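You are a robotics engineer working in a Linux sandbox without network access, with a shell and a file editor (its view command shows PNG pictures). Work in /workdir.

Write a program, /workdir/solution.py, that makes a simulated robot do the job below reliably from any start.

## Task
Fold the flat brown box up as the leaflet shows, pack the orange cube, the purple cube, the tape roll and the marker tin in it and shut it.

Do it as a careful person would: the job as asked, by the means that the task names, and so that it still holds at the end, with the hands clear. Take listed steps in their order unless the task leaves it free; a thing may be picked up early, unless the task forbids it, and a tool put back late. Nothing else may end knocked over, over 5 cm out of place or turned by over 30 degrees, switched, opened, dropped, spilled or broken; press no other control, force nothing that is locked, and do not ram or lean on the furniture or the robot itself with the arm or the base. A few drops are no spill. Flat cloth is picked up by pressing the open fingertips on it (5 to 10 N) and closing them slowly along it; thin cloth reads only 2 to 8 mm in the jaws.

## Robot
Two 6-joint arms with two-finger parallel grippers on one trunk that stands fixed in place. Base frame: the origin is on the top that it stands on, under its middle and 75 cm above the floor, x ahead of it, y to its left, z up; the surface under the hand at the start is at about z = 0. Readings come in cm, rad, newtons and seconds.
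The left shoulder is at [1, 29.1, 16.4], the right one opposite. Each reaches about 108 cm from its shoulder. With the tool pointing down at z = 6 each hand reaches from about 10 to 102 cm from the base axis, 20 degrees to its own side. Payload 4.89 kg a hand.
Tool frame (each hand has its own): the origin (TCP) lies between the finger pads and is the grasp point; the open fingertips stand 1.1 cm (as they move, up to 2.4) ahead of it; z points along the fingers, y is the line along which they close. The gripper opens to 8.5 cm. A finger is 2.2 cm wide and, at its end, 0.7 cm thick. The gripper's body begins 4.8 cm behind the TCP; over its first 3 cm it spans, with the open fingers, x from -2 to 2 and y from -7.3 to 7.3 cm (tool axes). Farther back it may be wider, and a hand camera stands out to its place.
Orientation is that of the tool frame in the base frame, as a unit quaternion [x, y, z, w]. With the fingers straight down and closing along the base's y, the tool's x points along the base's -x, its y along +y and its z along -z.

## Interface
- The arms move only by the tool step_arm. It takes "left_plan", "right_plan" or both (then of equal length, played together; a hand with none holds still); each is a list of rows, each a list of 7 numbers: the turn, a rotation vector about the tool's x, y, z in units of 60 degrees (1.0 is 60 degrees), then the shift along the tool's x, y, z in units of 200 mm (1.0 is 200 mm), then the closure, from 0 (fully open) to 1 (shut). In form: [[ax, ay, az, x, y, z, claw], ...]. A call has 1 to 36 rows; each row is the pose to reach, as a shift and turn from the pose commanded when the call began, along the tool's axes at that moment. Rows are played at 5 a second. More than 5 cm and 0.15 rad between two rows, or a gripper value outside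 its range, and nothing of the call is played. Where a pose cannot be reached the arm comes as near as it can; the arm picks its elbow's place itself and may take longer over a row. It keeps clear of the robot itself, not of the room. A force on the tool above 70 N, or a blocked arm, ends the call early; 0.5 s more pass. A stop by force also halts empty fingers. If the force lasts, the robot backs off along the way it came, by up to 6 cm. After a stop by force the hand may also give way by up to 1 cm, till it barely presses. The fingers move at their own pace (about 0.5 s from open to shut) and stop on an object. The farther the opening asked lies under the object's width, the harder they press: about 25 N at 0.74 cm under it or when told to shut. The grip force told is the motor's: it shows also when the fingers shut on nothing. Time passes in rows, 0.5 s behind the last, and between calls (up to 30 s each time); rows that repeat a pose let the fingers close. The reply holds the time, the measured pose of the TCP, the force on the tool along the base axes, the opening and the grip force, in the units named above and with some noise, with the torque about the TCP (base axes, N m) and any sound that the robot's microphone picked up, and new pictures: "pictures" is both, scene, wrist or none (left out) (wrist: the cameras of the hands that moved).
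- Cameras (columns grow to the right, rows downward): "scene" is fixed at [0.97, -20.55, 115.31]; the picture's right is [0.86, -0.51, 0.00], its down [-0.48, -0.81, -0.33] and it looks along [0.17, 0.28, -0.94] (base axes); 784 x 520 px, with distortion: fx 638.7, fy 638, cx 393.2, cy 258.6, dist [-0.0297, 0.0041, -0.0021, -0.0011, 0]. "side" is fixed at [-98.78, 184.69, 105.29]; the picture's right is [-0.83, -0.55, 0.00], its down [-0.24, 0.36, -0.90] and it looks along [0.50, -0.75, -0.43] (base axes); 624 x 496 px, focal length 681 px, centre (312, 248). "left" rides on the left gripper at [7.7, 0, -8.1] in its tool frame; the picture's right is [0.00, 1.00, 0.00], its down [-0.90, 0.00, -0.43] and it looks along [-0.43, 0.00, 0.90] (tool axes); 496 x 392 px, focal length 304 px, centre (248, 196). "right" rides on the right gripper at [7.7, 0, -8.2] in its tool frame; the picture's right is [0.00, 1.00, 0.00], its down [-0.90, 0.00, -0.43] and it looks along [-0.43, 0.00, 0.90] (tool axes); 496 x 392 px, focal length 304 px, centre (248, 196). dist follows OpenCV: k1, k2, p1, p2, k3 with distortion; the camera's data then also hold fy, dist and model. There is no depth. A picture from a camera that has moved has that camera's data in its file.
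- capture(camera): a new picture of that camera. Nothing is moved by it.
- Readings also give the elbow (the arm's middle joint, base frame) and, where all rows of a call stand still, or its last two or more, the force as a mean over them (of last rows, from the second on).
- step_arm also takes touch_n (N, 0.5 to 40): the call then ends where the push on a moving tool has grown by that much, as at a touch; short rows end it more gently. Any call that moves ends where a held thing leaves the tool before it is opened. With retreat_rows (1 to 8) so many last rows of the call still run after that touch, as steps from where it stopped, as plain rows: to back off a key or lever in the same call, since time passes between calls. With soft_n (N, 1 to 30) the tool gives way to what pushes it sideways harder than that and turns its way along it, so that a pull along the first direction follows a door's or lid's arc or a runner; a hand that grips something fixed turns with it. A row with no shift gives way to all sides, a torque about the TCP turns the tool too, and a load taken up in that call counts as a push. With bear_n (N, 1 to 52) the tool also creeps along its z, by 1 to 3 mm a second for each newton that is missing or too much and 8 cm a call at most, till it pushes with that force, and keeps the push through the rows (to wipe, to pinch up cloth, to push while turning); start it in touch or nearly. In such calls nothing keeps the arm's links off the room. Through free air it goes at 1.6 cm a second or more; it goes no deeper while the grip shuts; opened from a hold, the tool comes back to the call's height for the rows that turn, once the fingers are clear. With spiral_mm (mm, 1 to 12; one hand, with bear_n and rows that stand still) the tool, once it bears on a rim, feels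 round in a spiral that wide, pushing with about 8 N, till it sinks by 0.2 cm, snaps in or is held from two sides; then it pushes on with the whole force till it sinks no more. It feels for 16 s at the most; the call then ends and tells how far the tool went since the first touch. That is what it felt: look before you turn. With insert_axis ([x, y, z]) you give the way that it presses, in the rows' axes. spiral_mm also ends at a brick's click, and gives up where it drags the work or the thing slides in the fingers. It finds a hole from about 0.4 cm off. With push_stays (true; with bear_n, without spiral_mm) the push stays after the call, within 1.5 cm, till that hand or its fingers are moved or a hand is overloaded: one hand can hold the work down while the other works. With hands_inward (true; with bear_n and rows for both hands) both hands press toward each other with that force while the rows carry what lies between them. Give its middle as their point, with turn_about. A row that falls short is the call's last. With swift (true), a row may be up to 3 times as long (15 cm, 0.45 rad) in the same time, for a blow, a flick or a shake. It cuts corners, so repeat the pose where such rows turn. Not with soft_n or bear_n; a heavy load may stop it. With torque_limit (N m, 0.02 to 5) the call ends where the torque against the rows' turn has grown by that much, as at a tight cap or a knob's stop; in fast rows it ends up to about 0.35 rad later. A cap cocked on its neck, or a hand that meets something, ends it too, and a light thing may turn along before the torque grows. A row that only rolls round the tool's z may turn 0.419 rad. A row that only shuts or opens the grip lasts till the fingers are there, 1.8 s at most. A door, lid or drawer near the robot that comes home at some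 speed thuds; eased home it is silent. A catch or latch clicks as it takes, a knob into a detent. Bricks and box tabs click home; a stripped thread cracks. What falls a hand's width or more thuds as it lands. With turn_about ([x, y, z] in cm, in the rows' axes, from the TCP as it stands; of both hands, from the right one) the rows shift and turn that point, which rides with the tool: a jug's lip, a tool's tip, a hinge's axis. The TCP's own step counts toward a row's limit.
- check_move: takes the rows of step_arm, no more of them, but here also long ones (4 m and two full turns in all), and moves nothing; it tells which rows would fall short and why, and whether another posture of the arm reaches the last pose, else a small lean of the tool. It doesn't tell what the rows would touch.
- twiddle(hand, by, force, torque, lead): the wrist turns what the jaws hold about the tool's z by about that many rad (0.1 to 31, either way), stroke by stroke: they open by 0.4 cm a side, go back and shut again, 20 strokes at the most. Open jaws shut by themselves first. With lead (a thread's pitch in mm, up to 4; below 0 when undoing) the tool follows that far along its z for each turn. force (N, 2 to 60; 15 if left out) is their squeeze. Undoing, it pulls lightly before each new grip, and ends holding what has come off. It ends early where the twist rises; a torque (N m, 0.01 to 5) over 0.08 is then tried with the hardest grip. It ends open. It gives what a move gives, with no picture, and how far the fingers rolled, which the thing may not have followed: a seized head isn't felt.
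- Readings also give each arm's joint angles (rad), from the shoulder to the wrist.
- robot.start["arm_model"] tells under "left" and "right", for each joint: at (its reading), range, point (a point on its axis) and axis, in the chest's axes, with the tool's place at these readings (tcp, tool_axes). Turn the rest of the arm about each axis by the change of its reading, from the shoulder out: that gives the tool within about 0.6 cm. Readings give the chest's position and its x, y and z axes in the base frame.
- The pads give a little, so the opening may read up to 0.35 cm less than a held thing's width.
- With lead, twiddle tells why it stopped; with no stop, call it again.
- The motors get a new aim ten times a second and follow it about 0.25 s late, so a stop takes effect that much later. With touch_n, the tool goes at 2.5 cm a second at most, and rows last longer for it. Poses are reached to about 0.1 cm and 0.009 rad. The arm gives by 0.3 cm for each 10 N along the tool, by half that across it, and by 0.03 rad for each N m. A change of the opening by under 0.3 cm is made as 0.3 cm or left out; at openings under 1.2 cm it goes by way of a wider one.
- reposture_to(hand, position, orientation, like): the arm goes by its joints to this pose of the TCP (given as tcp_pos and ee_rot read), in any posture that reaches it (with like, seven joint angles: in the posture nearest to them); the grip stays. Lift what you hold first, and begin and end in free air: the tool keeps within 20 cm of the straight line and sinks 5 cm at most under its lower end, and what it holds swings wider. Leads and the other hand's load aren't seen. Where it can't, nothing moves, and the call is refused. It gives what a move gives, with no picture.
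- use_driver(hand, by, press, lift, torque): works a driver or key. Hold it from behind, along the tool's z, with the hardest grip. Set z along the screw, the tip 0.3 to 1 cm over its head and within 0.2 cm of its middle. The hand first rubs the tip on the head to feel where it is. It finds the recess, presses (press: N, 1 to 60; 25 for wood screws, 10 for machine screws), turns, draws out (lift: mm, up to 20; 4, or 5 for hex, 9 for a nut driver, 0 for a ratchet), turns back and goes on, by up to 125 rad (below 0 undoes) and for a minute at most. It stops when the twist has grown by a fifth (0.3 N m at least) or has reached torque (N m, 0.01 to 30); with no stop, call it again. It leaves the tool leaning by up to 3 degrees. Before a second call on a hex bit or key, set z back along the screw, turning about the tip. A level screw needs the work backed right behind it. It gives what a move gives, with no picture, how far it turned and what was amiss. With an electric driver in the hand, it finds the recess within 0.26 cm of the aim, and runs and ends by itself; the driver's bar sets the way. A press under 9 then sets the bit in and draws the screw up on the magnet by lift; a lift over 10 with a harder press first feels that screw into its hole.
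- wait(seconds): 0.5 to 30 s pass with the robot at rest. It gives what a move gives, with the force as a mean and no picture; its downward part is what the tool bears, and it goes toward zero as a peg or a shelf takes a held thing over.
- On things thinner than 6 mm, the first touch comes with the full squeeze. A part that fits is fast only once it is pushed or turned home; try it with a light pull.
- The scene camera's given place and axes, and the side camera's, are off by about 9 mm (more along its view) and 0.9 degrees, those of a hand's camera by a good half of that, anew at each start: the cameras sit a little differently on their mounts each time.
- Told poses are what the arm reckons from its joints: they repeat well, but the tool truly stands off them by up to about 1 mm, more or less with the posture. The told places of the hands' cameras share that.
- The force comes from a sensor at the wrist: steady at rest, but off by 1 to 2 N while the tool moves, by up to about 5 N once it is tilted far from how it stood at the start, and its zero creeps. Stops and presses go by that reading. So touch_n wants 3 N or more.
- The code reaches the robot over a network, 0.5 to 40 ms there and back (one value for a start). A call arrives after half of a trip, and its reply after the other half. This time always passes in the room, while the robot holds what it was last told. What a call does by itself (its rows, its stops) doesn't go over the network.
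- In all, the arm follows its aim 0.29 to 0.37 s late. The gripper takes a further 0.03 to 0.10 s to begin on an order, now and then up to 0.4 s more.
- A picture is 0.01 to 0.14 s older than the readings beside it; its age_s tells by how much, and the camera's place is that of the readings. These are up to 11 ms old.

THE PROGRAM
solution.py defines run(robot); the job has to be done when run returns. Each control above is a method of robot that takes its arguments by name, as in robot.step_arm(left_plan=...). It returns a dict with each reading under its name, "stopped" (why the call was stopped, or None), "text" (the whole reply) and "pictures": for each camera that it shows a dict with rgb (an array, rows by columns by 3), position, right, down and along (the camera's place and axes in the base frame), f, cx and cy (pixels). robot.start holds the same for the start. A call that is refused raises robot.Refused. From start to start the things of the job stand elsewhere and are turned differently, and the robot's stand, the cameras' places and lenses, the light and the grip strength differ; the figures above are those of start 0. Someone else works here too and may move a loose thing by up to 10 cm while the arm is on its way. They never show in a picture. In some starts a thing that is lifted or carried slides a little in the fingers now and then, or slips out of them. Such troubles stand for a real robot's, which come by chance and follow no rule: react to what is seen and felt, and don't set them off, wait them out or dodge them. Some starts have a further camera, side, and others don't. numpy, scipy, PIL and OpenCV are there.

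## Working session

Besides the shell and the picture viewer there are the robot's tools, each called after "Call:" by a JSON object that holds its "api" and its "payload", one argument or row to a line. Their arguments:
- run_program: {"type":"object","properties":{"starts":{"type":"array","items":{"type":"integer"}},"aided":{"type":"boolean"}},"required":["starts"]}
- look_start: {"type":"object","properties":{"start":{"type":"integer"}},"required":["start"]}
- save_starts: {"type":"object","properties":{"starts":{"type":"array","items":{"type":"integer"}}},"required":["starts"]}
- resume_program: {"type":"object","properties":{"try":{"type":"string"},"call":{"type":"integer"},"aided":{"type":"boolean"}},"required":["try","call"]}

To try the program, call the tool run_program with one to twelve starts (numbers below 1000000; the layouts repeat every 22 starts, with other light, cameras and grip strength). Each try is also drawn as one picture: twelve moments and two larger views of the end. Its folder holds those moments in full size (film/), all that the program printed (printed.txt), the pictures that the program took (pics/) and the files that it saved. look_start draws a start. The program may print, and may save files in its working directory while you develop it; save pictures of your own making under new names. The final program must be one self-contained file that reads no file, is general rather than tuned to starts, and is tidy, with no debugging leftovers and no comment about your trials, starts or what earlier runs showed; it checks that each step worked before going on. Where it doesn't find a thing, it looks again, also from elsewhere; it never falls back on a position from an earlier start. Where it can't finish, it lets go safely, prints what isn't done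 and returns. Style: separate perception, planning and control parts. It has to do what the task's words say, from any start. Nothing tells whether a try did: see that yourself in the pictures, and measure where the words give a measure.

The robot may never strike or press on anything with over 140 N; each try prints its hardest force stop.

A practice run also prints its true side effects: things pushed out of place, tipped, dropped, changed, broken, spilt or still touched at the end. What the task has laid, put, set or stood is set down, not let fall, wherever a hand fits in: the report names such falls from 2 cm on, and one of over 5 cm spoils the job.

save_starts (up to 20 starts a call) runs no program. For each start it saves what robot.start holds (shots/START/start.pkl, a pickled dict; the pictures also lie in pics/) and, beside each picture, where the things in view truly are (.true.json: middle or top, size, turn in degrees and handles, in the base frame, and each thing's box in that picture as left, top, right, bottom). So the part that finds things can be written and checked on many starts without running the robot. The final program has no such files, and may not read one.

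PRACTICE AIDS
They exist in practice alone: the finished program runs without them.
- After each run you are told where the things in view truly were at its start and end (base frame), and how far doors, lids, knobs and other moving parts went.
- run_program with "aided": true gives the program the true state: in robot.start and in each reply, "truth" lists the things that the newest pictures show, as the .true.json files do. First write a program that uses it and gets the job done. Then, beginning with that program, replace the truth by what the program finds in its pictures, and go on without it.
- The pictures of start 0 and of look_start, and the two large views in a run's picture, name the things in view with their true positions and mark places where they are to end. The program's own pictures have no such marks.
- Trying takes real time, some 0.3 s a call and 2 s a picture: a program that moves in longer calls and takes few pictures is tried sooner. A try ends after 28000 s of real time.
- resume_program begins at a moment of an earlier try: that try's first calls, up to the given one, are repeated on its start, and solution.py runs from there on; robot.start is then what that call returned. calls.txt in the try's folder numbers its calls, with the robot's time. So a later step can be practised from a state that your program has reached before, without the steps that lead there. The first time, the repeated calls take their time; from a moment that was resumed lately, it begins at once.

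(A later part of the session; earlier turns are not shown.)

```bash
cd /workdir; cat src/40_strokes.py
```

```text
# ======================================================================================
# Planning: the strokes that fold the box, in the box's frame
# ======================================================================================
# A role is one hand's share in a stroke: alternative rows of key poses, each with its room toward
# the box and its cost. A helper's `beside` names the worker's key poses that it has to keep clear of.
# A role that `presses` needs the table under its last pose. The arm's links have to miss the stroke's `tall` blocks,
# or those that the role gives for each key pose. A variant's `errand` holds the balls of an arm that is busy
# elsewhere on the table, and that the box must leave room for.
Role = namedtuple("Role", "poses claw rooms costs beside presses tall", defaults=[False, None])
Variant = namedtuple("Variant", "offset work helps hands errand", defaults=[HANDS, None])
Stroke = namedtuple("Stroke", "name variants points tall")
Flap = namedtuple("Flap", "crease outward length offsets pins")  # pins: along the crease and behind it

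SIGN = {"right": 1.0, "left": -1.0}
FLAPS = {"right side": Flap(9.4 * X, X, 5.0, (0, -5, 5), [(0, 16), (-5, 16), (5, 16)]),
         "left side": Flap(-9.4 * X, -X, 5.0, (0, -5, 5), [(0, 16), (-5, 16), (5, 16)]),
         "inner": Flap(-15.2 * Y, -Y, 5.15, (0,), [(0, 18.5), (0, 22)]),
         "flap": Flap(33.7 * Y, Y, 4.0, (0, -5, 5), [(0, 15), (-6, 15), (6, 15), (-6, 11), (6, 11)])}
# Card springs back by about 0.4.
PEAKS = {"side": 152, "ear": 145, "inner": 115, "flap": 112, "wing": 155, "slack wing": 130}
HELD = {"back": 47, "lid": 28, "flap": 172}  # the creases while a hand holds the lid
LET_GO = {"back": 43, "lid": 23, "flap": 104}
LID_PANELS = ("lid", "flap", "right wing", "left wing")
WALL_CLAW = claw_for(3.4)
FINGER = 0.63  # from the tool's axis to the outer face of the shut fingers
RIM_Y, RIM_Z = -9.55, 5.3
FLOOR_PINS = [(0, -3, CARD), (0, -5.5, CARD), (-5, -4, CARD), (5, -4, CARD)]
SLOTS = np.array([(x, y, CARD) for y in (-3.6, 3.8) for x in (-3.8, 3.8)])
RIDING_WIDTH = 6.4
LID_GRIP = 14.8  # how far from its crease the fingertips hold the lid
# Taking the lid: its slope, the fingertip's depth under its edge, the wrist's lean, and the fingers' opening.
SQUEEZING = [(120, 0.8, 25, 3.0), (108, 0.8, 12, 3.0), (98, 1.0, 0, 3.0), (92, 1.5, 0, 2.8), (90, 2.1, 0, 2.4),
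             (90, 2.9, 0, 1.6), (90, 18.7 - LID_GRIP, 0, 1.1), (89.7, 18.7 - LID_GRIP, 0, 1.0)]


def orientations(facings, leans=(), towards=(), cost=1.0):
    """Orientations with their costs."""
    tilts = [(0, 0)] + list(product(leans, towards))
    return [(upright(facing, lean, toward), cost * lean / 20) for lean, toward in tilts for facing in facings]


PIN_TURNS = orientations(range(0, 360, 45), (12, 24), range(0, 360, 45), 0.5)


def make_role(rows, claw=1.0, beside=None, shapes=(), touching=()):
    """A role from pairs of key poses and cost. Those that would hit the box in one of `shapes` are left out."""
    poses, costs = np.array([poses for poses, _ in rows]), np.array([cost for _, cost in rows])
    blocks = [block for angles in shapes for name, block in raised_blocks(angles).items() if name not in touching]
    gaps = (blocks_distance(gripper_balls(poses, claw), blocks) - RADII[GRIPPER]).min(-1)
    rooms = gaps.min(-1) + 1.2
    free = (rooms > 0) & (gaps[:, 0] > 0.3)
    return Role(poses[free], claw, rooms[free], costs[free], beside)


def tips_at(points, R, claw=1.0):
    return [at_tip(point, R, claw) for point in points]


def pin_role(points, shapes, beside, touching=(), turns=PIN_TURNS):
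    """Pressing on the box with the shut fingers."""
    rows = [(tips_at([np.add(p, 7 * Z), p], R), cost) for p in points for R, cost in turns]
    return make_role(rows, 1.0, beside, shapes, touching)._replace(presses=True)


def tall_blocks(shapes):
    return [(T, half) for angles in shapes for T, half in raised_blocks(angles).values() if T[2, 3] > 7.0]


def make_stroke(name, variants, shapes, sway=(np.eye(4),)):
    """`shapes` are the crease angles that the box goes through, `sway` the ways it may shift meanwhile."""
    points = np.concatenate([apply(T, box_points(angles)) for angles in shapes for T in sway])
    return Stroke(name, variants, points, tall_blocks(shapes))


def flap_point(flap, offset, out, z):
    """The place `out` beyond a flap's crease and `offset` along it."""
    return flap.crease + np.cross(Z, flap.outward) * offset + flap.outward * out + Z * z


def pressing_point(flap, offset, deg):
    """Where the shut fingertips hold a flap folded by this angle."""
    reach, (cos, sin, _) = flap.length - 1.0, heading(deg)
    return flap_point(flap, offset, reach * cos + CARD / 2 * sin + FINGER, reach * sin + CARD / 2 * (1 - cos))


def flap_stroke(name, angles):
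    """Lifts a flat flap by its edge and folds it over. The inner wall then draws the front wall up."""
    flap, peak = FLAPS[name], PEAKS[name.split()[-1]]
    along = np.degrees(np.arctan2(*flap.outward[1::-1])) + np.array([90, -90])
    shapes = [{**angles, name: deg} for deg in (0, 15, 60, 100, peak)]
    shapes += [{**angles, "front": deg} for deg in (15, 45, 90) if name == "inner"]
    variants = []
    for offset in flap.offsets:
        tips = [flap_point(flap, offset, flap.length + 1.5, z) for z in (8, 0)] + [pressing_point(flap, offset, peak)]
        tips += [flap_point(flap, offset, 3.0, flap.length + 4.0)] + [(0, -11, 13), (0, -9.9, 8)] * (name == "inner")
        work = make_role([(tips_at(tips, R), cost + abs(offset) / 20) for R, cost in orientations(along, (10,), along, 2)])
        pins = [flap_point(flap, at, -back, CARD) for at, back in flap.pins if at == offset or name == "flap"]
        variants.append(Variant(offset, work, [pin_role(pins, shapes, range(len(tips)))]))
    return make_stroke(name, variants, shapes)


def ear_signs(name):
    return SIGN[name.split()[0]], 1.0 if "back" in name else -1.0


def ear_path(name, angles, R, count):
    """The fingertips' way round an ear's crease, from outside the side wall."""
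    (sx, sy), radius, peak = ear_signs(name), 4.6, PEAKS["ear"]
    crease_x = 9.4 + 3.0 * heading(angles[PANELS[name].parent])[0]
    normal = heading(peak) * [sx, sy, 0]
    half = 1.1 * abs(normal @ R[:, 0]) + FINGER * abs(normal @ R[:, 1]) + CARD / 2 + 2.2 * max(normal @ R[:, 2], 0)
    sweep = np.radians(np.linspace(-35, peak - np.degrees(np.arcsin(half / radius)), count))
    return np.column_stack([sx * (crease_x - radius * np.sin(sweep)), sy * (9.55 + radius * np.cos(sweep)),
                            np.full(count, 2.0)])


def ear_stroke(name, angles):
    """Sweeps an ear inward. The wrist may only lean outward: fingers that overhang the ear would jam it."""
    sx, sy = ear_signs(name)
    shapes = [{**angles, name: deg} for deg in (0, 45, 90)]
    rows, outward = [], np.degrees(np.arctan2(sy, sx))
    for R, cost in orientations(range(0, 360, 45), (9, 20), outward + np.array([-45, 0, 45]), 2):
        tips = ear_path(name, angles, R, 3)
        rows.append((tips_at([tips[0] + 7 * Z, *tips, tips[1] + 6 * Z], R), cost))
    pins = [(x * sx, y * sy, CARD) for x, y in [(-5, 0), (0, -5), (5, -5), (-5, -5)]]
    return make_stroke(name, [Variant(0, make_role(rows), [pin_role(pins, shapes, range(5))])], shapes)


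def roll_stroke(name, angles):
    """Rolls the inner wall over the ears and pinches it, while the other hand presses its tabs home."""
    shapes = [angles, {**angles, "front": 90, "inner": 30}]
    variants = []
    for x in (5, -5):
        tips = [(x, -19, 12), (x, -17, 7.5), (x, -6.8, 5.8), (x, RIM_Y, 2.0)]
        work = make_role([(tips_at(tips, R), cost) for R, cost in orientations((0, 180), (10,), (0, 180), 2)], 0.6)
        pin = pin_role([(-0.6 * x, 5, CARD), (-x, 3, CARD)], shapes, (0, 2, 3))
        press = pin_role([(-1.2 * x, RIM_Y, RIM_Z)], (), (3,), turns=orientations(range(0, 360, 45), (10,), (0, 180), 2))
        variants.append(Variant(x, work, [pin, press]))
    return make_stroke(name, variants, shapes)


def stands_up(angles):
    return angles["back"] > 10


def behind_lid(angles, deg, depth):
    """A point just behind the lid, `depth` under its far edge, with the lid pushed from rest to this slope.
    A back wall that has been raised before takes its share of the turn."""
    back = angles["back"] + 0.45 * (deg - slope(angles)) * stands_up(angles)
    below = np.interp(deg, [75, 90], [0, 1]) * (heading(deg)[0] * Y + (heading(deg)[1] - 1) * Z) + Z
    edge = apply(panel_frame("lid", {"back": back, "lid": deg - back}), [0, 33.7, CARD / 2])
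    return edge + 0.2 * Y - depth * below


def slope(angles):
    """The lid's angle against the table."""
    return angles["back"] + angles["lid"]


def riding_pose(R, point, lean, width=RIDING_WIDTH):
    """The pose with the inner edge of the rear fingertip at a point and the wrist leaning back."""
    R, rear = turn(-X, lean) @ R, np.sign(R[1, 1])
    return at_tip(point + 0.35 * rear * R[:, 1], R, claw_for(width), rear)


def swing(angles):
    """The slope that the lid needs before the fingers can close over its flap."""
    return 120 if angles["flap"] < 85 else 92


def riding_way(angles):
    """The rear fingertip's places, and the leans, that swing the lid up."""
    start, end = slope(angles), swing(angles)
    degs, lifted = np.linspace(start, end, int(abs(end - start)) // 4 + 2), max(start, 40)
    first = np.interp(start, [0, 8, 30], [0.1, 1.0, 1.8])
    depths = np.interp(degs, [lifted, (lifted + end) / 2, end], [first, 1.2, 0.8])
    return np.array([behind_lid(angles, *both) for both in zip(degs, depths)]), np.interp(degs, [end - 40, end], [10, 25])


def squeezing_poses(R, x, angles):
    """The poses in which the fingers close over the flap of the lid that they have swung up."""
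    return [riding_pose(R, behind_lid(angles, min(deg, swing(angles)), depth) + x * X, lean, width)
            for deg, depth, lean, width in SQUEEZING]


def holding_pose(R, x, angles, lean):
    """The pose of a hand that took the upright lid with orientation R, `x` from its middle."""
    return at_tip(apply(panel_frame("lid", angles), [x, 15 + LID_GRIP, CARD]), turn(-X, lean) @ R)


def raising_pose(R, x, back, squeeze=0.0):
    """The hand leans against the lid's crease, which would otherwise give in place of the back wall's.
    The weaker its grip, the more it has to."""
    angles = {"back": back, "lid": 90 - back + np.interp(back, [0, 50, 82], [0, 2, 4])}
    return holding_pose(R, x, angles, np.interp(back, [30, 82], [0, np.interp(squeeze, [13, 32], [20, 14])]))


LID_GRIPS = [(x, R, cost + abs(x) / 3) for x in (0, -2, 2) for R, cost in orientations((0, 180), (10, 20), (0, 180), 0.6)]


def lid_stroke(name, angles, hands=HANDS, grips=LID_GRIPS):
    """Swings the lid up, takes hold of it and stands the back wall up by it. A lid that has to be taken
    once more is taken in a way that lets the other hand fold the named wing on the spot."""
    slopes = [deg for deg in (10, 45, 105, 120) if slope(angles) < deg <= swing(angles)]
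    shapes = [angles, {**angles, **HELD}] + [{**angles, "back": back, "lid": 90 - back} for back in (0, 90)]
    shapes += [{**angles, "lid": deg - angles["back"]} for deg in slopes]
    (points, leans), variants = riding_way(angles), []
    keys = [(points[0] + [0, 3, 8], leans[0]), (points[0] + [0, 3, 0.5], leans[0])]
    keys += [(points[i], leans[i]) for i in (len(points) // 2, -1)]
    helps = [pin_role(FLOOR_PINS, shapes, (0, 3, 4, 5, 6, 7))]
    if stands_up(angles):
        helps.append(wing_role(name, {**angles, **HELD}))
    for x in dict.fromkeys(grip[0] for grip in grips):
        rows = [([riding_pose(R, point + x * X, lean) for point, lean in keys] + [squeezing_poses(R, x, angles)[2]]
                 + [raising_pose(R, x, 0), raising_pose(R, x, 82), holding_pose(R, x, HELD, 90 - slope(HELD))], cost)
                for at, R, cost in grips if at == x]
        variants.append(Variant(x, make_role(rows, 0.5), helps, hands))
    return make_stroke(name, variants, shapes)


FINGER_CORNERS = np.array([(x, side * y, z) for x in (-1.1, 1.1) for side in (-1, 1)
                           for y, z in ((FINGER, 0), (1.2, -0.7), (1.2, -1.6))])
HELD_AXES = turn(-X, 90 - slope(HELD))  # from the upright lid to the held one
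HELD_GRIP = apply(panel_frame("lid", HELD), [0, 15 + LID_GRIP, CARD])


def wing_point(sign, R, deg):
    """Where the shut fingertips hold a wing of the held lid at an angle.
    Their inner corner bears on it far from its crease, where the push twists the lid least."""
    along, normal = heading(-deg) * [sign, 1, 0], heading(90 - deg) * [sign, 1, 0]
    corners = FINGER_CORNERS @ R.T @ HELD_AXES
    bearing = np.exp(-corners @ (normal + np.interp(deg, [30, 90], [0.5, 0]) * along) / 0.2)
    reach = np.interp(deg, [45, 80, 115, 140], [3.3, 2.5, 2.5, 3.0]) - bearing @ (corners @ along) / bearing.sum()
    offset = [8.85 * sign, 0.15, -0.3] + reach * along + (CARD / 2 - (corners @ normal).min()) * normal
    return HELD_GRIP + HELD_AXES @ offset


def wing_role(name, angles):
    sign = SIGN[name.split()[0]]
    turns = orientations(range(0, 360, 45), (15, 30, 45), [270 + sign * deg for deg in (0, 40, 80, 110)], 0.4)
    turns = [(HELD_AXES @ R, cost) for R, cost in turns]
    paths = [([wing_point(sign, R, deg) for deg in (-25, 30, 90, PEAKS["wing"])], R, cost) for R, cost in turns]
    rows = [(tips_at([tips[0] + 6 * Z, *tips], R), cost) for tips, R, cost in paths]
    return make_role(rows, 1.0, (-1,), [angles], (name,))


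def wing_stroke(name, angles, holder, hold):
    """Folds a wing while the other hand holds the lid in the pose `hold`. The box sways meanwhile."""
    variant = Variant(0, make_role([([hold], 0.0)]), [wing_role(name, angles)], (holder,))
    return make_stroke(name, [variant], [angles, {**angles, **LET_GO}], [hinge(HELD_GRIP, Z, deg) for deg in (-4, 4)])


def grasp_poses(name, places, facings, lean):
    """Poses above a good in these places, at it, and halfway. The wrist leans about the line on which the fingers close."""
    good, (cos, sin, _) = GOODS[name], heading(abs(lean))
    depth = (good.height / 2 - 0.35 - 1.1 * sin) / cos
    turns = [upright(facing, lean, facing) for facing in facings]
    poses = np.array([at_tip(place + good.height / 2 * Z + depth * R[:, 2], R, claw_for(good.width))
                      for place in places for R in turns])
    return np.stack([shifted(poses, 9 * Z), poses, shifted(poses, 4.5 * Z)], 1)


def pack_stroke(scene, name):
    """Sets a good down in the box. A variant's offset is the pair of poses in which its hand takes the good up."""
    good, lying, variants = GOODS[name], scene.goods[name], []
    around = replace(scene, goods={key: T for key, T in scene.goods.items() if key != name})
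    slots = [slot for slot in SLOTS if goods_distance(slot, scene.packed) > good.radius + 0.5]
    for hand, lean in product(HANDS, (0, 12, -12, 22, -22)):
        picks = grasp_poses(name, [lying[:3, 3]], yaw_of(lying) + np.arange(0, 360, good.period), lean)
< truncated lines 270-403 >
            best = plan_variant(scene, stroke, variant, hand, best.score if best else bound) or best
    return best


# ======================================================================================
# Planning: where the box has to lie, and how it gets there
# ======================================================================================
class Table:
    """The room around the box at every place of a lattice, and the cheapest ways there from where it lies.
    `holding` names a hand that has to come along, and its pose on the box."""
    XS, YS, YAWS = np.arange(6.0, 47), np.arange(-32.0, 35), np.arange(-100.0, 101, 5)
    CELL, RIM, LEVELS = 0.5, 45.0, (0.0, 2 * CARD, 6.0)

    def __init__(self, scene, holding=None):
        xs, ys = (np.arange(a[0] - self.RIM, a[-1] + self.RIM, self.CELL) for a in (self.XS, self.YS))
        ground = np.stack([*np.meshgrid(xs, ys, indexing="ij"), np.full((len(xs), len(ys)), 0.5)], -1)
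        self.scene, self.holding, self.corner, self.points = scene, holding, ground[0, 0, :2], box_points(scene.angles)
        tray = [] if scene.tray is None else [(scene.tray, np.array([*TRAY_SIZE / 2, 9]))]
        low = np.minimum(scene.furniture_distance(ground), blocks_distance(ground, tray)) - 0.5
        feet = rod_distance(ground, footprints(10.2 if self.points[:, 2].max() > 2 else 8.0))
        high = scene.furniture_distance(ground + self.LEVELS[2] * Z) - 0.5
        self.maps = np.array([low, np.minimum(low, feet), np.minimum(high, feet)], np.float32)

    def maps_for(self, points):
        """Pairs of distance map and points. High card passes over the tray. Flat card may lie under the robot's
        feet, as it does at the start, but the middle of the floor has to stay clear of them."""
        points = np.concatenate([points, ring(4.0, 1.0, 12)])
        levels = np.digitize(points[:, 2], self.LEVELS[1:])
        return [(distances, np.unique((points[levels == k, :2] / self.CELL).round(), axis=0) * self.CELL)
                for k, distances in enumerate(self.maps)]

    def holder_room(self, places):
        if self.holding is None:
            return np.full(len(places), 99.0)
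        (hand, hold), tall = self.holding, tall_blocks([self.scene.angles])
        return np.concatenate([arm_room(self.scene, hand, part @ hold, 1.0, [(part @ T, half) for T, half in tall])[0] - 0.7
                               for part in np.array_split(places, len(places) // 2000 + 1)])

    def room_at(self, places, points):
        rooms = []
        for distances, part in self.maps_for(points):
            cells = (apply_all(places, np.column_stack([part, 0 * part[:, 0]]))[..., :2] - self.corner) / self.CELL
            rooms.append(ndimage.map_coordinates(distances, np.moveaxis(cells, -1, 0), order=1, mode="nearest")
                         .min(-1, initial=99.0))
        return np.minimum.reduce([*rooms, self.holder_room(places)])

    def room_all_over(self, points):
        rooms = np.full((len(self.XS), len(self.YS), len(self.YAWS)), 99.0, np.float32)
        for (distances, part), (k, yaw) in product(self.maps_for(points), enumerate(self.YAWS)):
            room = rooms[..., k].copy()
            for i, j in ((part @ turn(Z, yaw)[:2, :2].T + self.RIM) / self.CELL).round().astype(int):
                np.minimum(room, distances[i::2, j::2][:len(self.XS), :len(self.YS)], out=room)
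            rooms[..., k] = room
        return rooms

    def place(self, node):
        return planar(self.XS[node[0]], self.YS[node[1]], self.YAWS[node[2]])

    def explore(self):
        """Finds the effort of sliding the box to each place. Narrow passages count many times over."""
        rooms, box = self.room_all_over(self.points), self.scene.box
        if self.holding is not None:
            rooms[rooms > -2] = np.minimum(rooms[rooms > -2], self.holder_room(np.array([*map(self.place, np.argwhere(rooms > -2))])))
        here = tuple(np.abs(axis - value).argmin() for axis, value in
                     zip((self.XS, self.YS, self.YAWS), (*box[:2, 3], yaw_of(box))))
        toll = np.where(rooms >= min(-0.7, rooms[here] - 0.4), 1 + np.maximum(2 - rooms, 0) ** 4, np.inf)
        number, links = np.arange(rooms.size).reshape(rooms.shape), []
        for step in list(product((1, 0, -1), repeat=3))[:13]:
            a, b = (tuple(slice(max(-s * way, 0), n - max(s * way, 0)) for s, n in zip(step, rooms.shape)) for way in (1, -1))
            length = np.linalg.norm(np.multiply(step, (1, 1, 1.3))) * (toll[a] + toll[b]) / 2
            free = np.isfinite(length)
            links.append((length[free], number[a][free], number[b][free]))
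        lengths, starts, ends = map(np.concatenate, zip(*links))
        graph = sparse.csr_matrix((lengths, (starts, ends)), (rooms.size,) * 2)
        effort, self.before = dijkstra(graph, False, number[here], return_predecessors=True)
        self.effort = effort.reshape(rooms.shape)

    def best_place(self, stroke, samples=150):
        """The reachable place where a stroke has most room for little effort: its node and the plan there."""
        rooms, rng = self.room_all_over(stroke.points), np.random.default_rng(0)
        penalty = 0.5 * np.maximum(2.0 - rooms, 0) + 0.01 * self.effort + 0.1 * np.maximum(12 - self.XS, 0)[:, None, None]
        penalty[rooms < 0.3] = np.inf
        nodes = np.argwhere(np.isfinite(penalty))
        nodes = nodes[rng.permutation(len(nodes))[:samples]]
        found, tried = [(-6.0, None, None)], set()

        def consider(node, bound):
            node = tuple(np.clip(node, 0, np.array(rooms.shape) - 1))
            if node not in tried and bound + penalty[node] < AMPLE:
                tried.add(node)
                plan = plan_stroke(replace(self.scene, box=self.place(node)), stroke, bound + penalty[node])
                if plan and plan.score - penalty[node] > found[-1][0]:
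                    found.append((plan.score - penalty[node], node, plan))
                    found.sort(key=lambda entry: -entry[0])

        for node in sorted(map(tuple, nodes), key=lambda node: penalty[node]):
            consider(node, found[0][0] - 0.7 * (found[0][0] < 1.0))
        for spread in np.linspace(3.0, 0.7, samples if len(found) > 1 else 0):
            node = found[rng.integers(min(len(found) - 1, int(spread + 0.5)))][1]
            consider(node + rng.normal(0, spread, 3).round().astype(int), found[0][0] + 0.05)
        return found[0]

    def best_of(self, strokes):
        """The best place for the first of some strokes that has a good one, or else for any; None if none has room."""
        best = (-9.0, None, None)
        for stroke in strokes:
            best = max(best, self.best_place(stroke), key=lambda entry: entry[0])
            if best[0] > 1.0:
                break
        if best[2] is None or best[2].room < 0.5:
            best = max([best, self.best_place(strokes[0], 700)], key=lambda entry: entry[0])
        return best if best[2] is not None and best[2].room >= 0 else None

    def way_to(self, node):
        """Places, about 1 cm apart, from where the box lies to a node, straight wherever that is no tighter."""
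        numbers = [np.ravel_multi_index(node, self.effort.shape)]
        while self.before[numbers[-1]] >= 0:
            numbers.append(self.before[numbers[-1]])
        stops = [self.scene.box] + [self.place(np.unravel_index(n, self.effort.shape)) for n in numbers[-2::-1] or numbers]
        rooms, way, i = np.minimum(self.room_at(np.array(stops), self.points), 2.0), [stops[0]], 0
        while i < len(stops) - 1:
            for j in range(len(stops) - 1, i, -1):
                distance, angle = gap(stops[i], stops[j])
                line = np.array([blend(stops[i], stops[j], s) for s in np.linspace(0, 1, int(distance + 15 * angle) + 2)])
                needed = np.interp(np.linspace(i, j, len(line)), range(len(rooms)), rooms) - 0.4
                if j == i + 1 or (self.room_at(line, self.points) >= needed).all():
                    way, i = way + list(line[1:]), j
                    break
        return np.array(way)


def choose_slack_wing(scene):
    """The wing on whose side the hands will have most room to shut the box."""
    def merit(name):
        angles = {**scene.angles, **LET_GO, **dict.fromkeys(WINGS, FIRM_WING), name: SLACK_WING}
        table = Table(replace(scene, angles=angles, goods={}))
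        table.explore()
        return table.best_place(shut_stroke("shut", angles), 400)[0]

    return max(WINGS, key=merit)


def choose_lid_grip(scene):
    """The hand and grip with which the lid can be taken and then kept in hand while both its wings are folded."""
    table, angles, best = Table(scene), {**scene.angles, **HELD}, (-99.0, HANDS, LID_GRIPS)
    table.explore()
    for hand, facing in product(HANDS, (1, -1)):
        grips = [(x, R, cost) for x, R, cost in LID_GRIPS if facing * R[0, 0] > 0]
        score, node, plan = table.best_place(lid_stroke("lid", scene.angles, [hand], grips), 100)
        if plan is None or plan.room < 0 or score + 0.5 < best[0]:
            continue
        hold = plan.work[-1]
        towing = Table(replace(scene, box=table.place(node), angles=angles), (hand, hold))
        towing.explore()
        merit = min(score + 0.5, *(towing.best_place(wing_stroke(name, angles, hand, hold))[0] for name in WINGS))
        grips = [(x, R, cost) for x, R, cost in grips if np.allclose(holding_pose(R, x, HELD, 90 - slope(HELD)), hold)]
        print('   grip?', plan.hand, plan.offset, plan.work[-1][:3, 0].round(1), round(score, 1), round(merit, 1))
        best = max(best, (merit, [hand], grips), key=lambda entry: entry[0])
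        if merit > 0.4:
            break
    return best[1:]


def sliding_role(angles):
    """The grips by which the box can be slid: a pinch on a standing wall, or open fingers on the flat blank."""
    walls = [((9.4 * s, y), 90) for side, s in SIGN.items() if angles[side + " side"] > 55 for y in (-4, 0, 4)]
    walls += [((x, RIM_Y), 0) for x in (-4, 0, 4) if angles["rim"] > 70]
    rows = [(tips_at([(*spot, 10), (*spot, 2.8)], R), cost + 0.8 * (along == 0)) for spot, along in walls
            for R, cost in orientations((along, along + 180), (12, 24), (along, along + 180))]
    if rows:
        return make_role(rows, WALL_CLAW, None, [angles], [name for name in PANELS if name not in LID_PANELS])
    return make_role([(tips_at([(x, y, 7), (x, y, CARD)], R, 0.0), np.hypot(x, y - 7) / 8) for x in (-4, 0, 4)
                      for y in (-3, 2, 7, 12, 17) for R, _ in orientations(range(0, 360, 45))], 0.0)


def plan_slide(scene, way):
    """The hand and grip that take the box farthest along a way: the hand, its key poses, and how many places."""
    role, tall, best = sliding_role(scene.angles), tall_blocks([scene.angles]), (-99.0, None, None, 0)
    for hand in HANDS:
        alive, rooms, last = np.arange(len(role.poses)), np.minimum(role.rooms, AMPLE), None
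        for count, place in enumerate(way, 1):
            poses = place @ role.poses[alive]
            room = arm_room(scene, hand, poses, role.claw, [(place @ T, half) for T, half in tall])[0].min(1)
            roll = joints_for(hand, poses[:, 1])[:, 5]
            good = (room > 0.5) & (np.abs(roll - (roll if last is None else last)) < 1)
            alive, rooms, last = alive[good], np.minimum(rooms, room)[good], roll[good]
            if not len(alive):
                break
            scores = 0.25 * count + 2.0 * (count == len(way)) + rooms - role.costs[alive]
            if count > 1 and scores.max() > best[0]:
                best = (scores.max(), hand, role.poses[alive[scores.argmax()]], count)
    return best[1:] + (role.claw,)


# ======================================================================================
# Planning: where to look from
# ======================================================================================
CAMERA = np.array([7.7, 0, -8.1])
SIGHT = unit([-0.26, 0, 0.97])  # the middle of what the fingers leave free of the picture


def stands_out(eyes, points, angles):
    """Which points have no part of the box, in this shape, before or behind them as seen from each eye."""
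    covered = False
    for name, panel in PANELS.items():
        T = np.linalg.inv(panel_frame(name, angles) @ pose(CARD / 2 * Z))
        start, end = apply(T, eyes)[:, None], apply(T, points)
        hit = (start + (end - start) * start[..., 2:] / (start - end)[..., 2:])[..., :2]
        covered |= ((hit > panel.outline.min(0) - 0.3) & (hit < panel.outline.max(0) + 0.3)).all(-1)
    return ~covered


def telltale_area(box, eyes, shows, shapes):
    """The area by which the outlines of two shapes of the box differ as seen from each eye."""
    eyes, area = apply(np.linalg.inv(box), eyes), 0.0
    for (angles, others), (name, panel) in product((shapes, shapes[::-1]), PANELS.items()):
        frame, middle = panel_frame(name, angles), panel.outline.mean(0)
        if not np.allclose(frame, panel_frame(name, others), atol=0.1):
            points = apply(frame, edge_points(middle + 0.7 * (panel.outline - middle), 2.5, CARD / 2))
            facing = np.abs(unit(points - eyes[:, None]) @ frame[:3, 2])
            telling = stands_out(eyes, points, others) & shows(apply(box, points))
            area += np.ptp(panel.outline, axis=0).prod() * (facing * telling).mean(1)
    return area


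def plan_views(scene, hand, q, claw, neighbour, points, distances, shapes):
    """Poses from which a hand's camera sees the points and can tell the first of some shapes of the box
    from the others. They come best first, each with its merit."""
    turns = np.array([upright(facing, lean, facing + toward) for facing in range(0, 360, 30)
                      for lean, toward in ((0, 0), (15, 0), (18, 90), (18, 180), (18, 270))])
    middle = (points.min(0) + points.max(0)) / 2
    poses = np.array([pose(middle - R @ (CAMERA + distance * SIGHT), R) for R in turns for distance in distances])
    goals = joints_for(hand, poses)
    free = clearance(scene, hand, goals, claw, neighbour) > 2.0
    poses, goals = poses[free], goals[free]
    eyes, own = poses[:, :3, 3] + poses[:, :3, :3] @ CAMERA, balls_of(hand, goals, claw)

    def shows(points):
        rays = (points - eyes[:, None]) @ poses[:, :3, :3] @ turn(Y, -25.5)
        framed = (np.abs(rays[..., 0]) < 0.6 * rays[..., 2]) & (np.abs(rays[..., 1]) < 0.77 * rays[..., 2])
        return framed & ~hidden_by(eyes, points, own, RADII + 0.3) & ~hidden_by(eyes, points, neighbour, RADII + 0.8)

    telling = 1.0
    for shape in shapes[1:]:
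        telling = np.minimum(telling, 0.4 + telltale_area(scene.box, eyes, shows, (shapes[0], shape)) / 12)
    merit = telling * shows(points).mean(1) - 0.05 * np.linalg.norm(goals - q, axis=1)
    merit -= 0.004 * np.linalg.norm(eyes - middle, axis=1)
    return [(merit[i], hand, poses[i]) for i in np.argsort(-merit)]
```

```bash
cd /workdir; sed -n 266,408p src/40_strokes.py
```

```text
    around = replace(scene, goods={key: T for key, T in scene.goods.items() if key != name})
    slots = [slot for slot in SLOTS if goods_distance(slot, scene.packed) > good.radius + 0.5]
    for hand, lean in product(HANDS, (0, 12, -12, 22, -22)):
        picks = grasp_poses(name, [lying[:3, 3]], yaw_of(lying) + np.arange(0, 360, good.period), lean)
        rooms, balls = arm_room(around, hand, picks, claw_for(good.width + 2.5))
        rooms, beside_box = rooms.min(1), np.nan_to_num((scene.box_distance(balls) - BULK).min((1, 2)))
        best = np.argmax(np.minimum(rooms, AMPLE) + np.clip(beside_box, -1, 2) - 99 * (rooms <= 0))
        if rooms[best] > 0 and slots:
            rows = [(keys, abs(lean) / 5 / good.height) for keys in grasp_poses(name, slots, range(0, 360, 15), lean)]
            role = make_role(rows, claw_for(good.width + 1.2), None, [scene.angles])
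            beside = (goods_distance(gripper_balls(role.poses, role.claw), scene.packed) - RADII[GRIPPER]).min((1, 2))
            role = role._replace(rooms=np.minimum(np.minimum(role.rooms, beside + 0.8), rooms[best] + 0.5))
            variants.append(Variant(picks[best], role, [], (hand,), balls[best]))
    return make_stroke(name, variants, [scene.angles])


# The lid stays shut only if a wing rubs on its side wall, but such a wing would land on that wall. So one wing is
# left slack, and while one finger pushes the lid, the hand rolls until the other finger presses that wing in.
# Stages: the back wall's and the lid's angle, how far above the lid's crease the finger pushes, and the hand's roll.
# The back wall has to stand before the wings come over its ears, so it is first pushed upright by itself.
STANDING = [(60, 30, -1.0, 0), (75, 15, -1.0, 0), (90, 0, -1.0, 0)]
TUCKING = [(68, 22, -1.0, 0), (46, 40, -1.0, 0), (50, 35, 1.3, 0), (73, 36, 3.2, 0), (78, 38, 3.5, 0), (78, 38, 3.5, 58),
           (90, 44, 4.5, 58), (90, 52, 5.2, 55), (90, 58, 5.8, 0)]
SHUTTING = [TUCKING[-1], (90, 66, 6.5, 0), (90, 80, 13, 0), (90, 91, 14, 0)]
STRADDLING_CLAW = claw_for(4.6)
FIRM_WING, SLACK_WING = 88, 71  # the angles that they are left at


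def shutting_pose(R, x, back, lid, reach, roll):
    """The pose with the inner fingertip on the lid's outside, `x` from its middle and `reach` from its crease."""
    frame, side = panel_frame("lid", {"back": back, "lid": lid}), np.sign(x)
    R = R @ turn(Z, side * roll)
    corner = R[:, :2] @ (np.tanh(8 * R[:, :2].T @ -frame[:3, 2]) * [1.1, 0.35])
    corner[0] = R[0, :2] @ [1.1, -0.35 * side]  # the corner that it rolls on must not drag the box sideways
    T = at_tip(apply(frame, [x, 15.0 + reach, 0]) + corner, R, STRADDLING_CLAW, -side)
    return shifted(T, max(0.8 - apply(T, [0, side * 3.0, tip_ahead(STRADDLING_CLAW)])[2], 0) * Z)


def shutting_way(R, x, stages):
    return np.array([shutting_pose(R, x, *stage) for a, b in zip(stages, stages[1:]) for stage in np.linspace(a, b, 5)])


def standing_way(R, x, angles):
    """The hand's way down behind the lid, level from there to its crease, and on till the back wall stands."""
    back, edge = min(angles["back"], 60), apply(panel_frame("lid", angles), [0, 33.7, 0])
    pushed = shutting_way(R, x, [(back, 90 - back, -1.0, 0), *STANDING])
    behind = shifted(pushed[0], max(edge[1] + 4.5 - pushed[0, 1, 3], 4.0) * Y)
    return np.array([shifted(behind, 9 * Z), behind, *pushed])


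def shut_stroke(name, angles):
    """Pushes the lid over from behind, on the side of its slack wing. The other hand presses on the front wall
    until that wing is in, and then stands before it as a fence."""
    passed = [(50, 31), (65, 20), (88, 23), *(stage[:2] for stage in TUCKING[-4:]), (90, 76), (90, 90)]
    shapes = [angles] + [{**angles, "back": back, "lid": lid} for back, lid in passed]
    side = SIGN[min(WINGS, key=angles.get).split()[0]]
    x, rows = 6.0 * side, []
    for lean, outward in ((21, 45), (26, 35), (26, 55)):
        R = upright(90, lean, 90 - side * outward)
        poses = [*standing_way(R, x, angles)[[0, 1, 2, -1]], *(shutting_pose(R, x, *stage) for stage in [*TUCKING[-4:], SHUTTING[-1]])]
        rows.append((poses, (lean - 21) / 20))
    pin = pin_role([(share * x, RIM_Y, RIM_Z) for share in (1, 0.3, -0.5)], shapes[:8], range(8), ["front", "rim", "inner", *EARS])
    fence = [(tips_at([(x, -13.0, 9), (x, -9.95 - (FINGER_CORNERS @ R[1]).max(), 2.5)], R), cost)
             for R, cost in orientations(range(0, 360, 45), (15, 28), (225, 270, 315), 0.3)]
    stages = [shapes[:1]] * 2 + [shapes[1:2], shapes[2:4]] + [[shape] for shape in shapes[4:8] + shapes[-1:]]
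    work = make_role(rows, STRADDLING_CLAW)._replace(tall=[tall_blocks(each) for each in stages])
    fence = make_role(fence, 1.0, (7, 8), shapes[7:])._replace(tall=[tall_blocks(shapes[7:])] * 2)
    return make_stroke(name, [Variant(x, work, [pin, fence])], shapes)


# ======================================================================================
# Planning: which hand does what
# ======================================================================================
Plan = namedtuple("Plan", "score room stroke hand offset work helps")
AMPLE = 3.0  # more room than this is no gain


def arm_room(scene, hand, poses, claw, tall=()):
    """The room around an arm in these poses, and its balls. `tall` are blocks that its links must miss."""
    q = joints_for(hand, poses)
    balls = balls_of(hand, q, claw)
    room = np.minimum.reduce([own_clearance(hand, q, balls),
                              (scene.furniture_distance(balls[..., 3:, :]) - GIRTH[3:]).min(-1),
                              (blocks_distance(balls[..., ~GRIPPER, :], tall) - BULK[~GRIPPER]).min(-1)])
    return np.nan_to_num(room, nan=-99.0), balls


def role_options(scene, role, hand, tall, bound):
    """The rows of a role that score over `bound` with the box where it lies: numbers, rooms, the arm's balls."""
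    poses = scene.box @ role.poses
    q = joints_for(hand, poses)
    with np.errstate(invalid="ignore"):
        usable = np.abs(np.diff(q, axis=1)).max((1, 2), initial=0.0) < 2.5
    usable &= np.isfinite(q).all((1, 2)) & (np.minimum(role.rooms, AMPLE) - role.costs > bound)
    if role.presses:
        usable &= poses[:, -1, 0, 3] > TABLE_REAR
    rows, rooms = np.flatnonzero(usable), np.minimum(role.rooms, AMPLE)[usable]
    for key in np.roll(range(poses.shape[1]), -1):
        if len(rows):
            blocks = [(scene.box @ T, half) for T, half in (role.tall[key] if role.tall else tall)]
            rooms = np.minimum(rooms, arm_room(scene, hand, poses[rows, key], role.claw, blocks)[0])
            good = rooms - role.costs[rows] > bound
            rows, rooms = rows[good], rooms[good]
    order = np.argsort(role.costs[rows] - rooms, kind="stable")
    return rows[order], rooms[order], balls_of(hand, q[rows[order]], role.claw)


def plan_variant(scene, stroke, variant, hand, bound):
    tall, work, best = stroke.tall, variant.work, None
    rows, rooms, balls = role_options(scene, work, hand, tall, bound)
    helpers = []
    for role in variant.helps if len(rows) else ():
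        helpers.append((role, *role_options(scene, role, other(hand), tall, bound)))
        if not len(helpers[-1][1]):
            return None
    for row, room, keys in list(zip(rows, rooms, balls))[:6]:
        cost, helps, leeway = work.costs[row], [], 0.0
        for role, help_rows, help_rooms, help_balls in helpers:
            if room - cost <= bound:
                break
            apart = np.min([ball_gaps(help_balls, GUARD, keys[key], GUARD).min(1) for key in role.beside], 0)
            both = np.minimum(apart, help_rooms)
            j = np.argmax(both - role.costs[help_rows] + 0.02 * np.minimum(apart, 8))
            room, leeway = min(room, both[j]), max(leeway, role.costs[help_rows[j]])
            helps.append(role.poses[help_rows[j]])
        if len(helps) == len(helpers) and room - cost - leeway > bound:
            best = Plan(room - cost - leeway, room, stroke, hand, variant.offset, work.poses[row], helps)
            bound = best.score
    return best


def plan_stroke(scene, stroke, bound=-3.0):
    """The best choice of hands and poses for a stroke with the box where it lies; None if none beats `bound`."""
    best = None
    for variant in stroke.variants:
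        if variant.errand is not None and (scene.box_distance(variant.errand) - BULK).min() < 1.0:
            continue
        for hand in variant.hands:
            best = plan_variant(scene, stroke, variant, hand, best.score if best else bound) or best
    return best


# ======================================================================================
```

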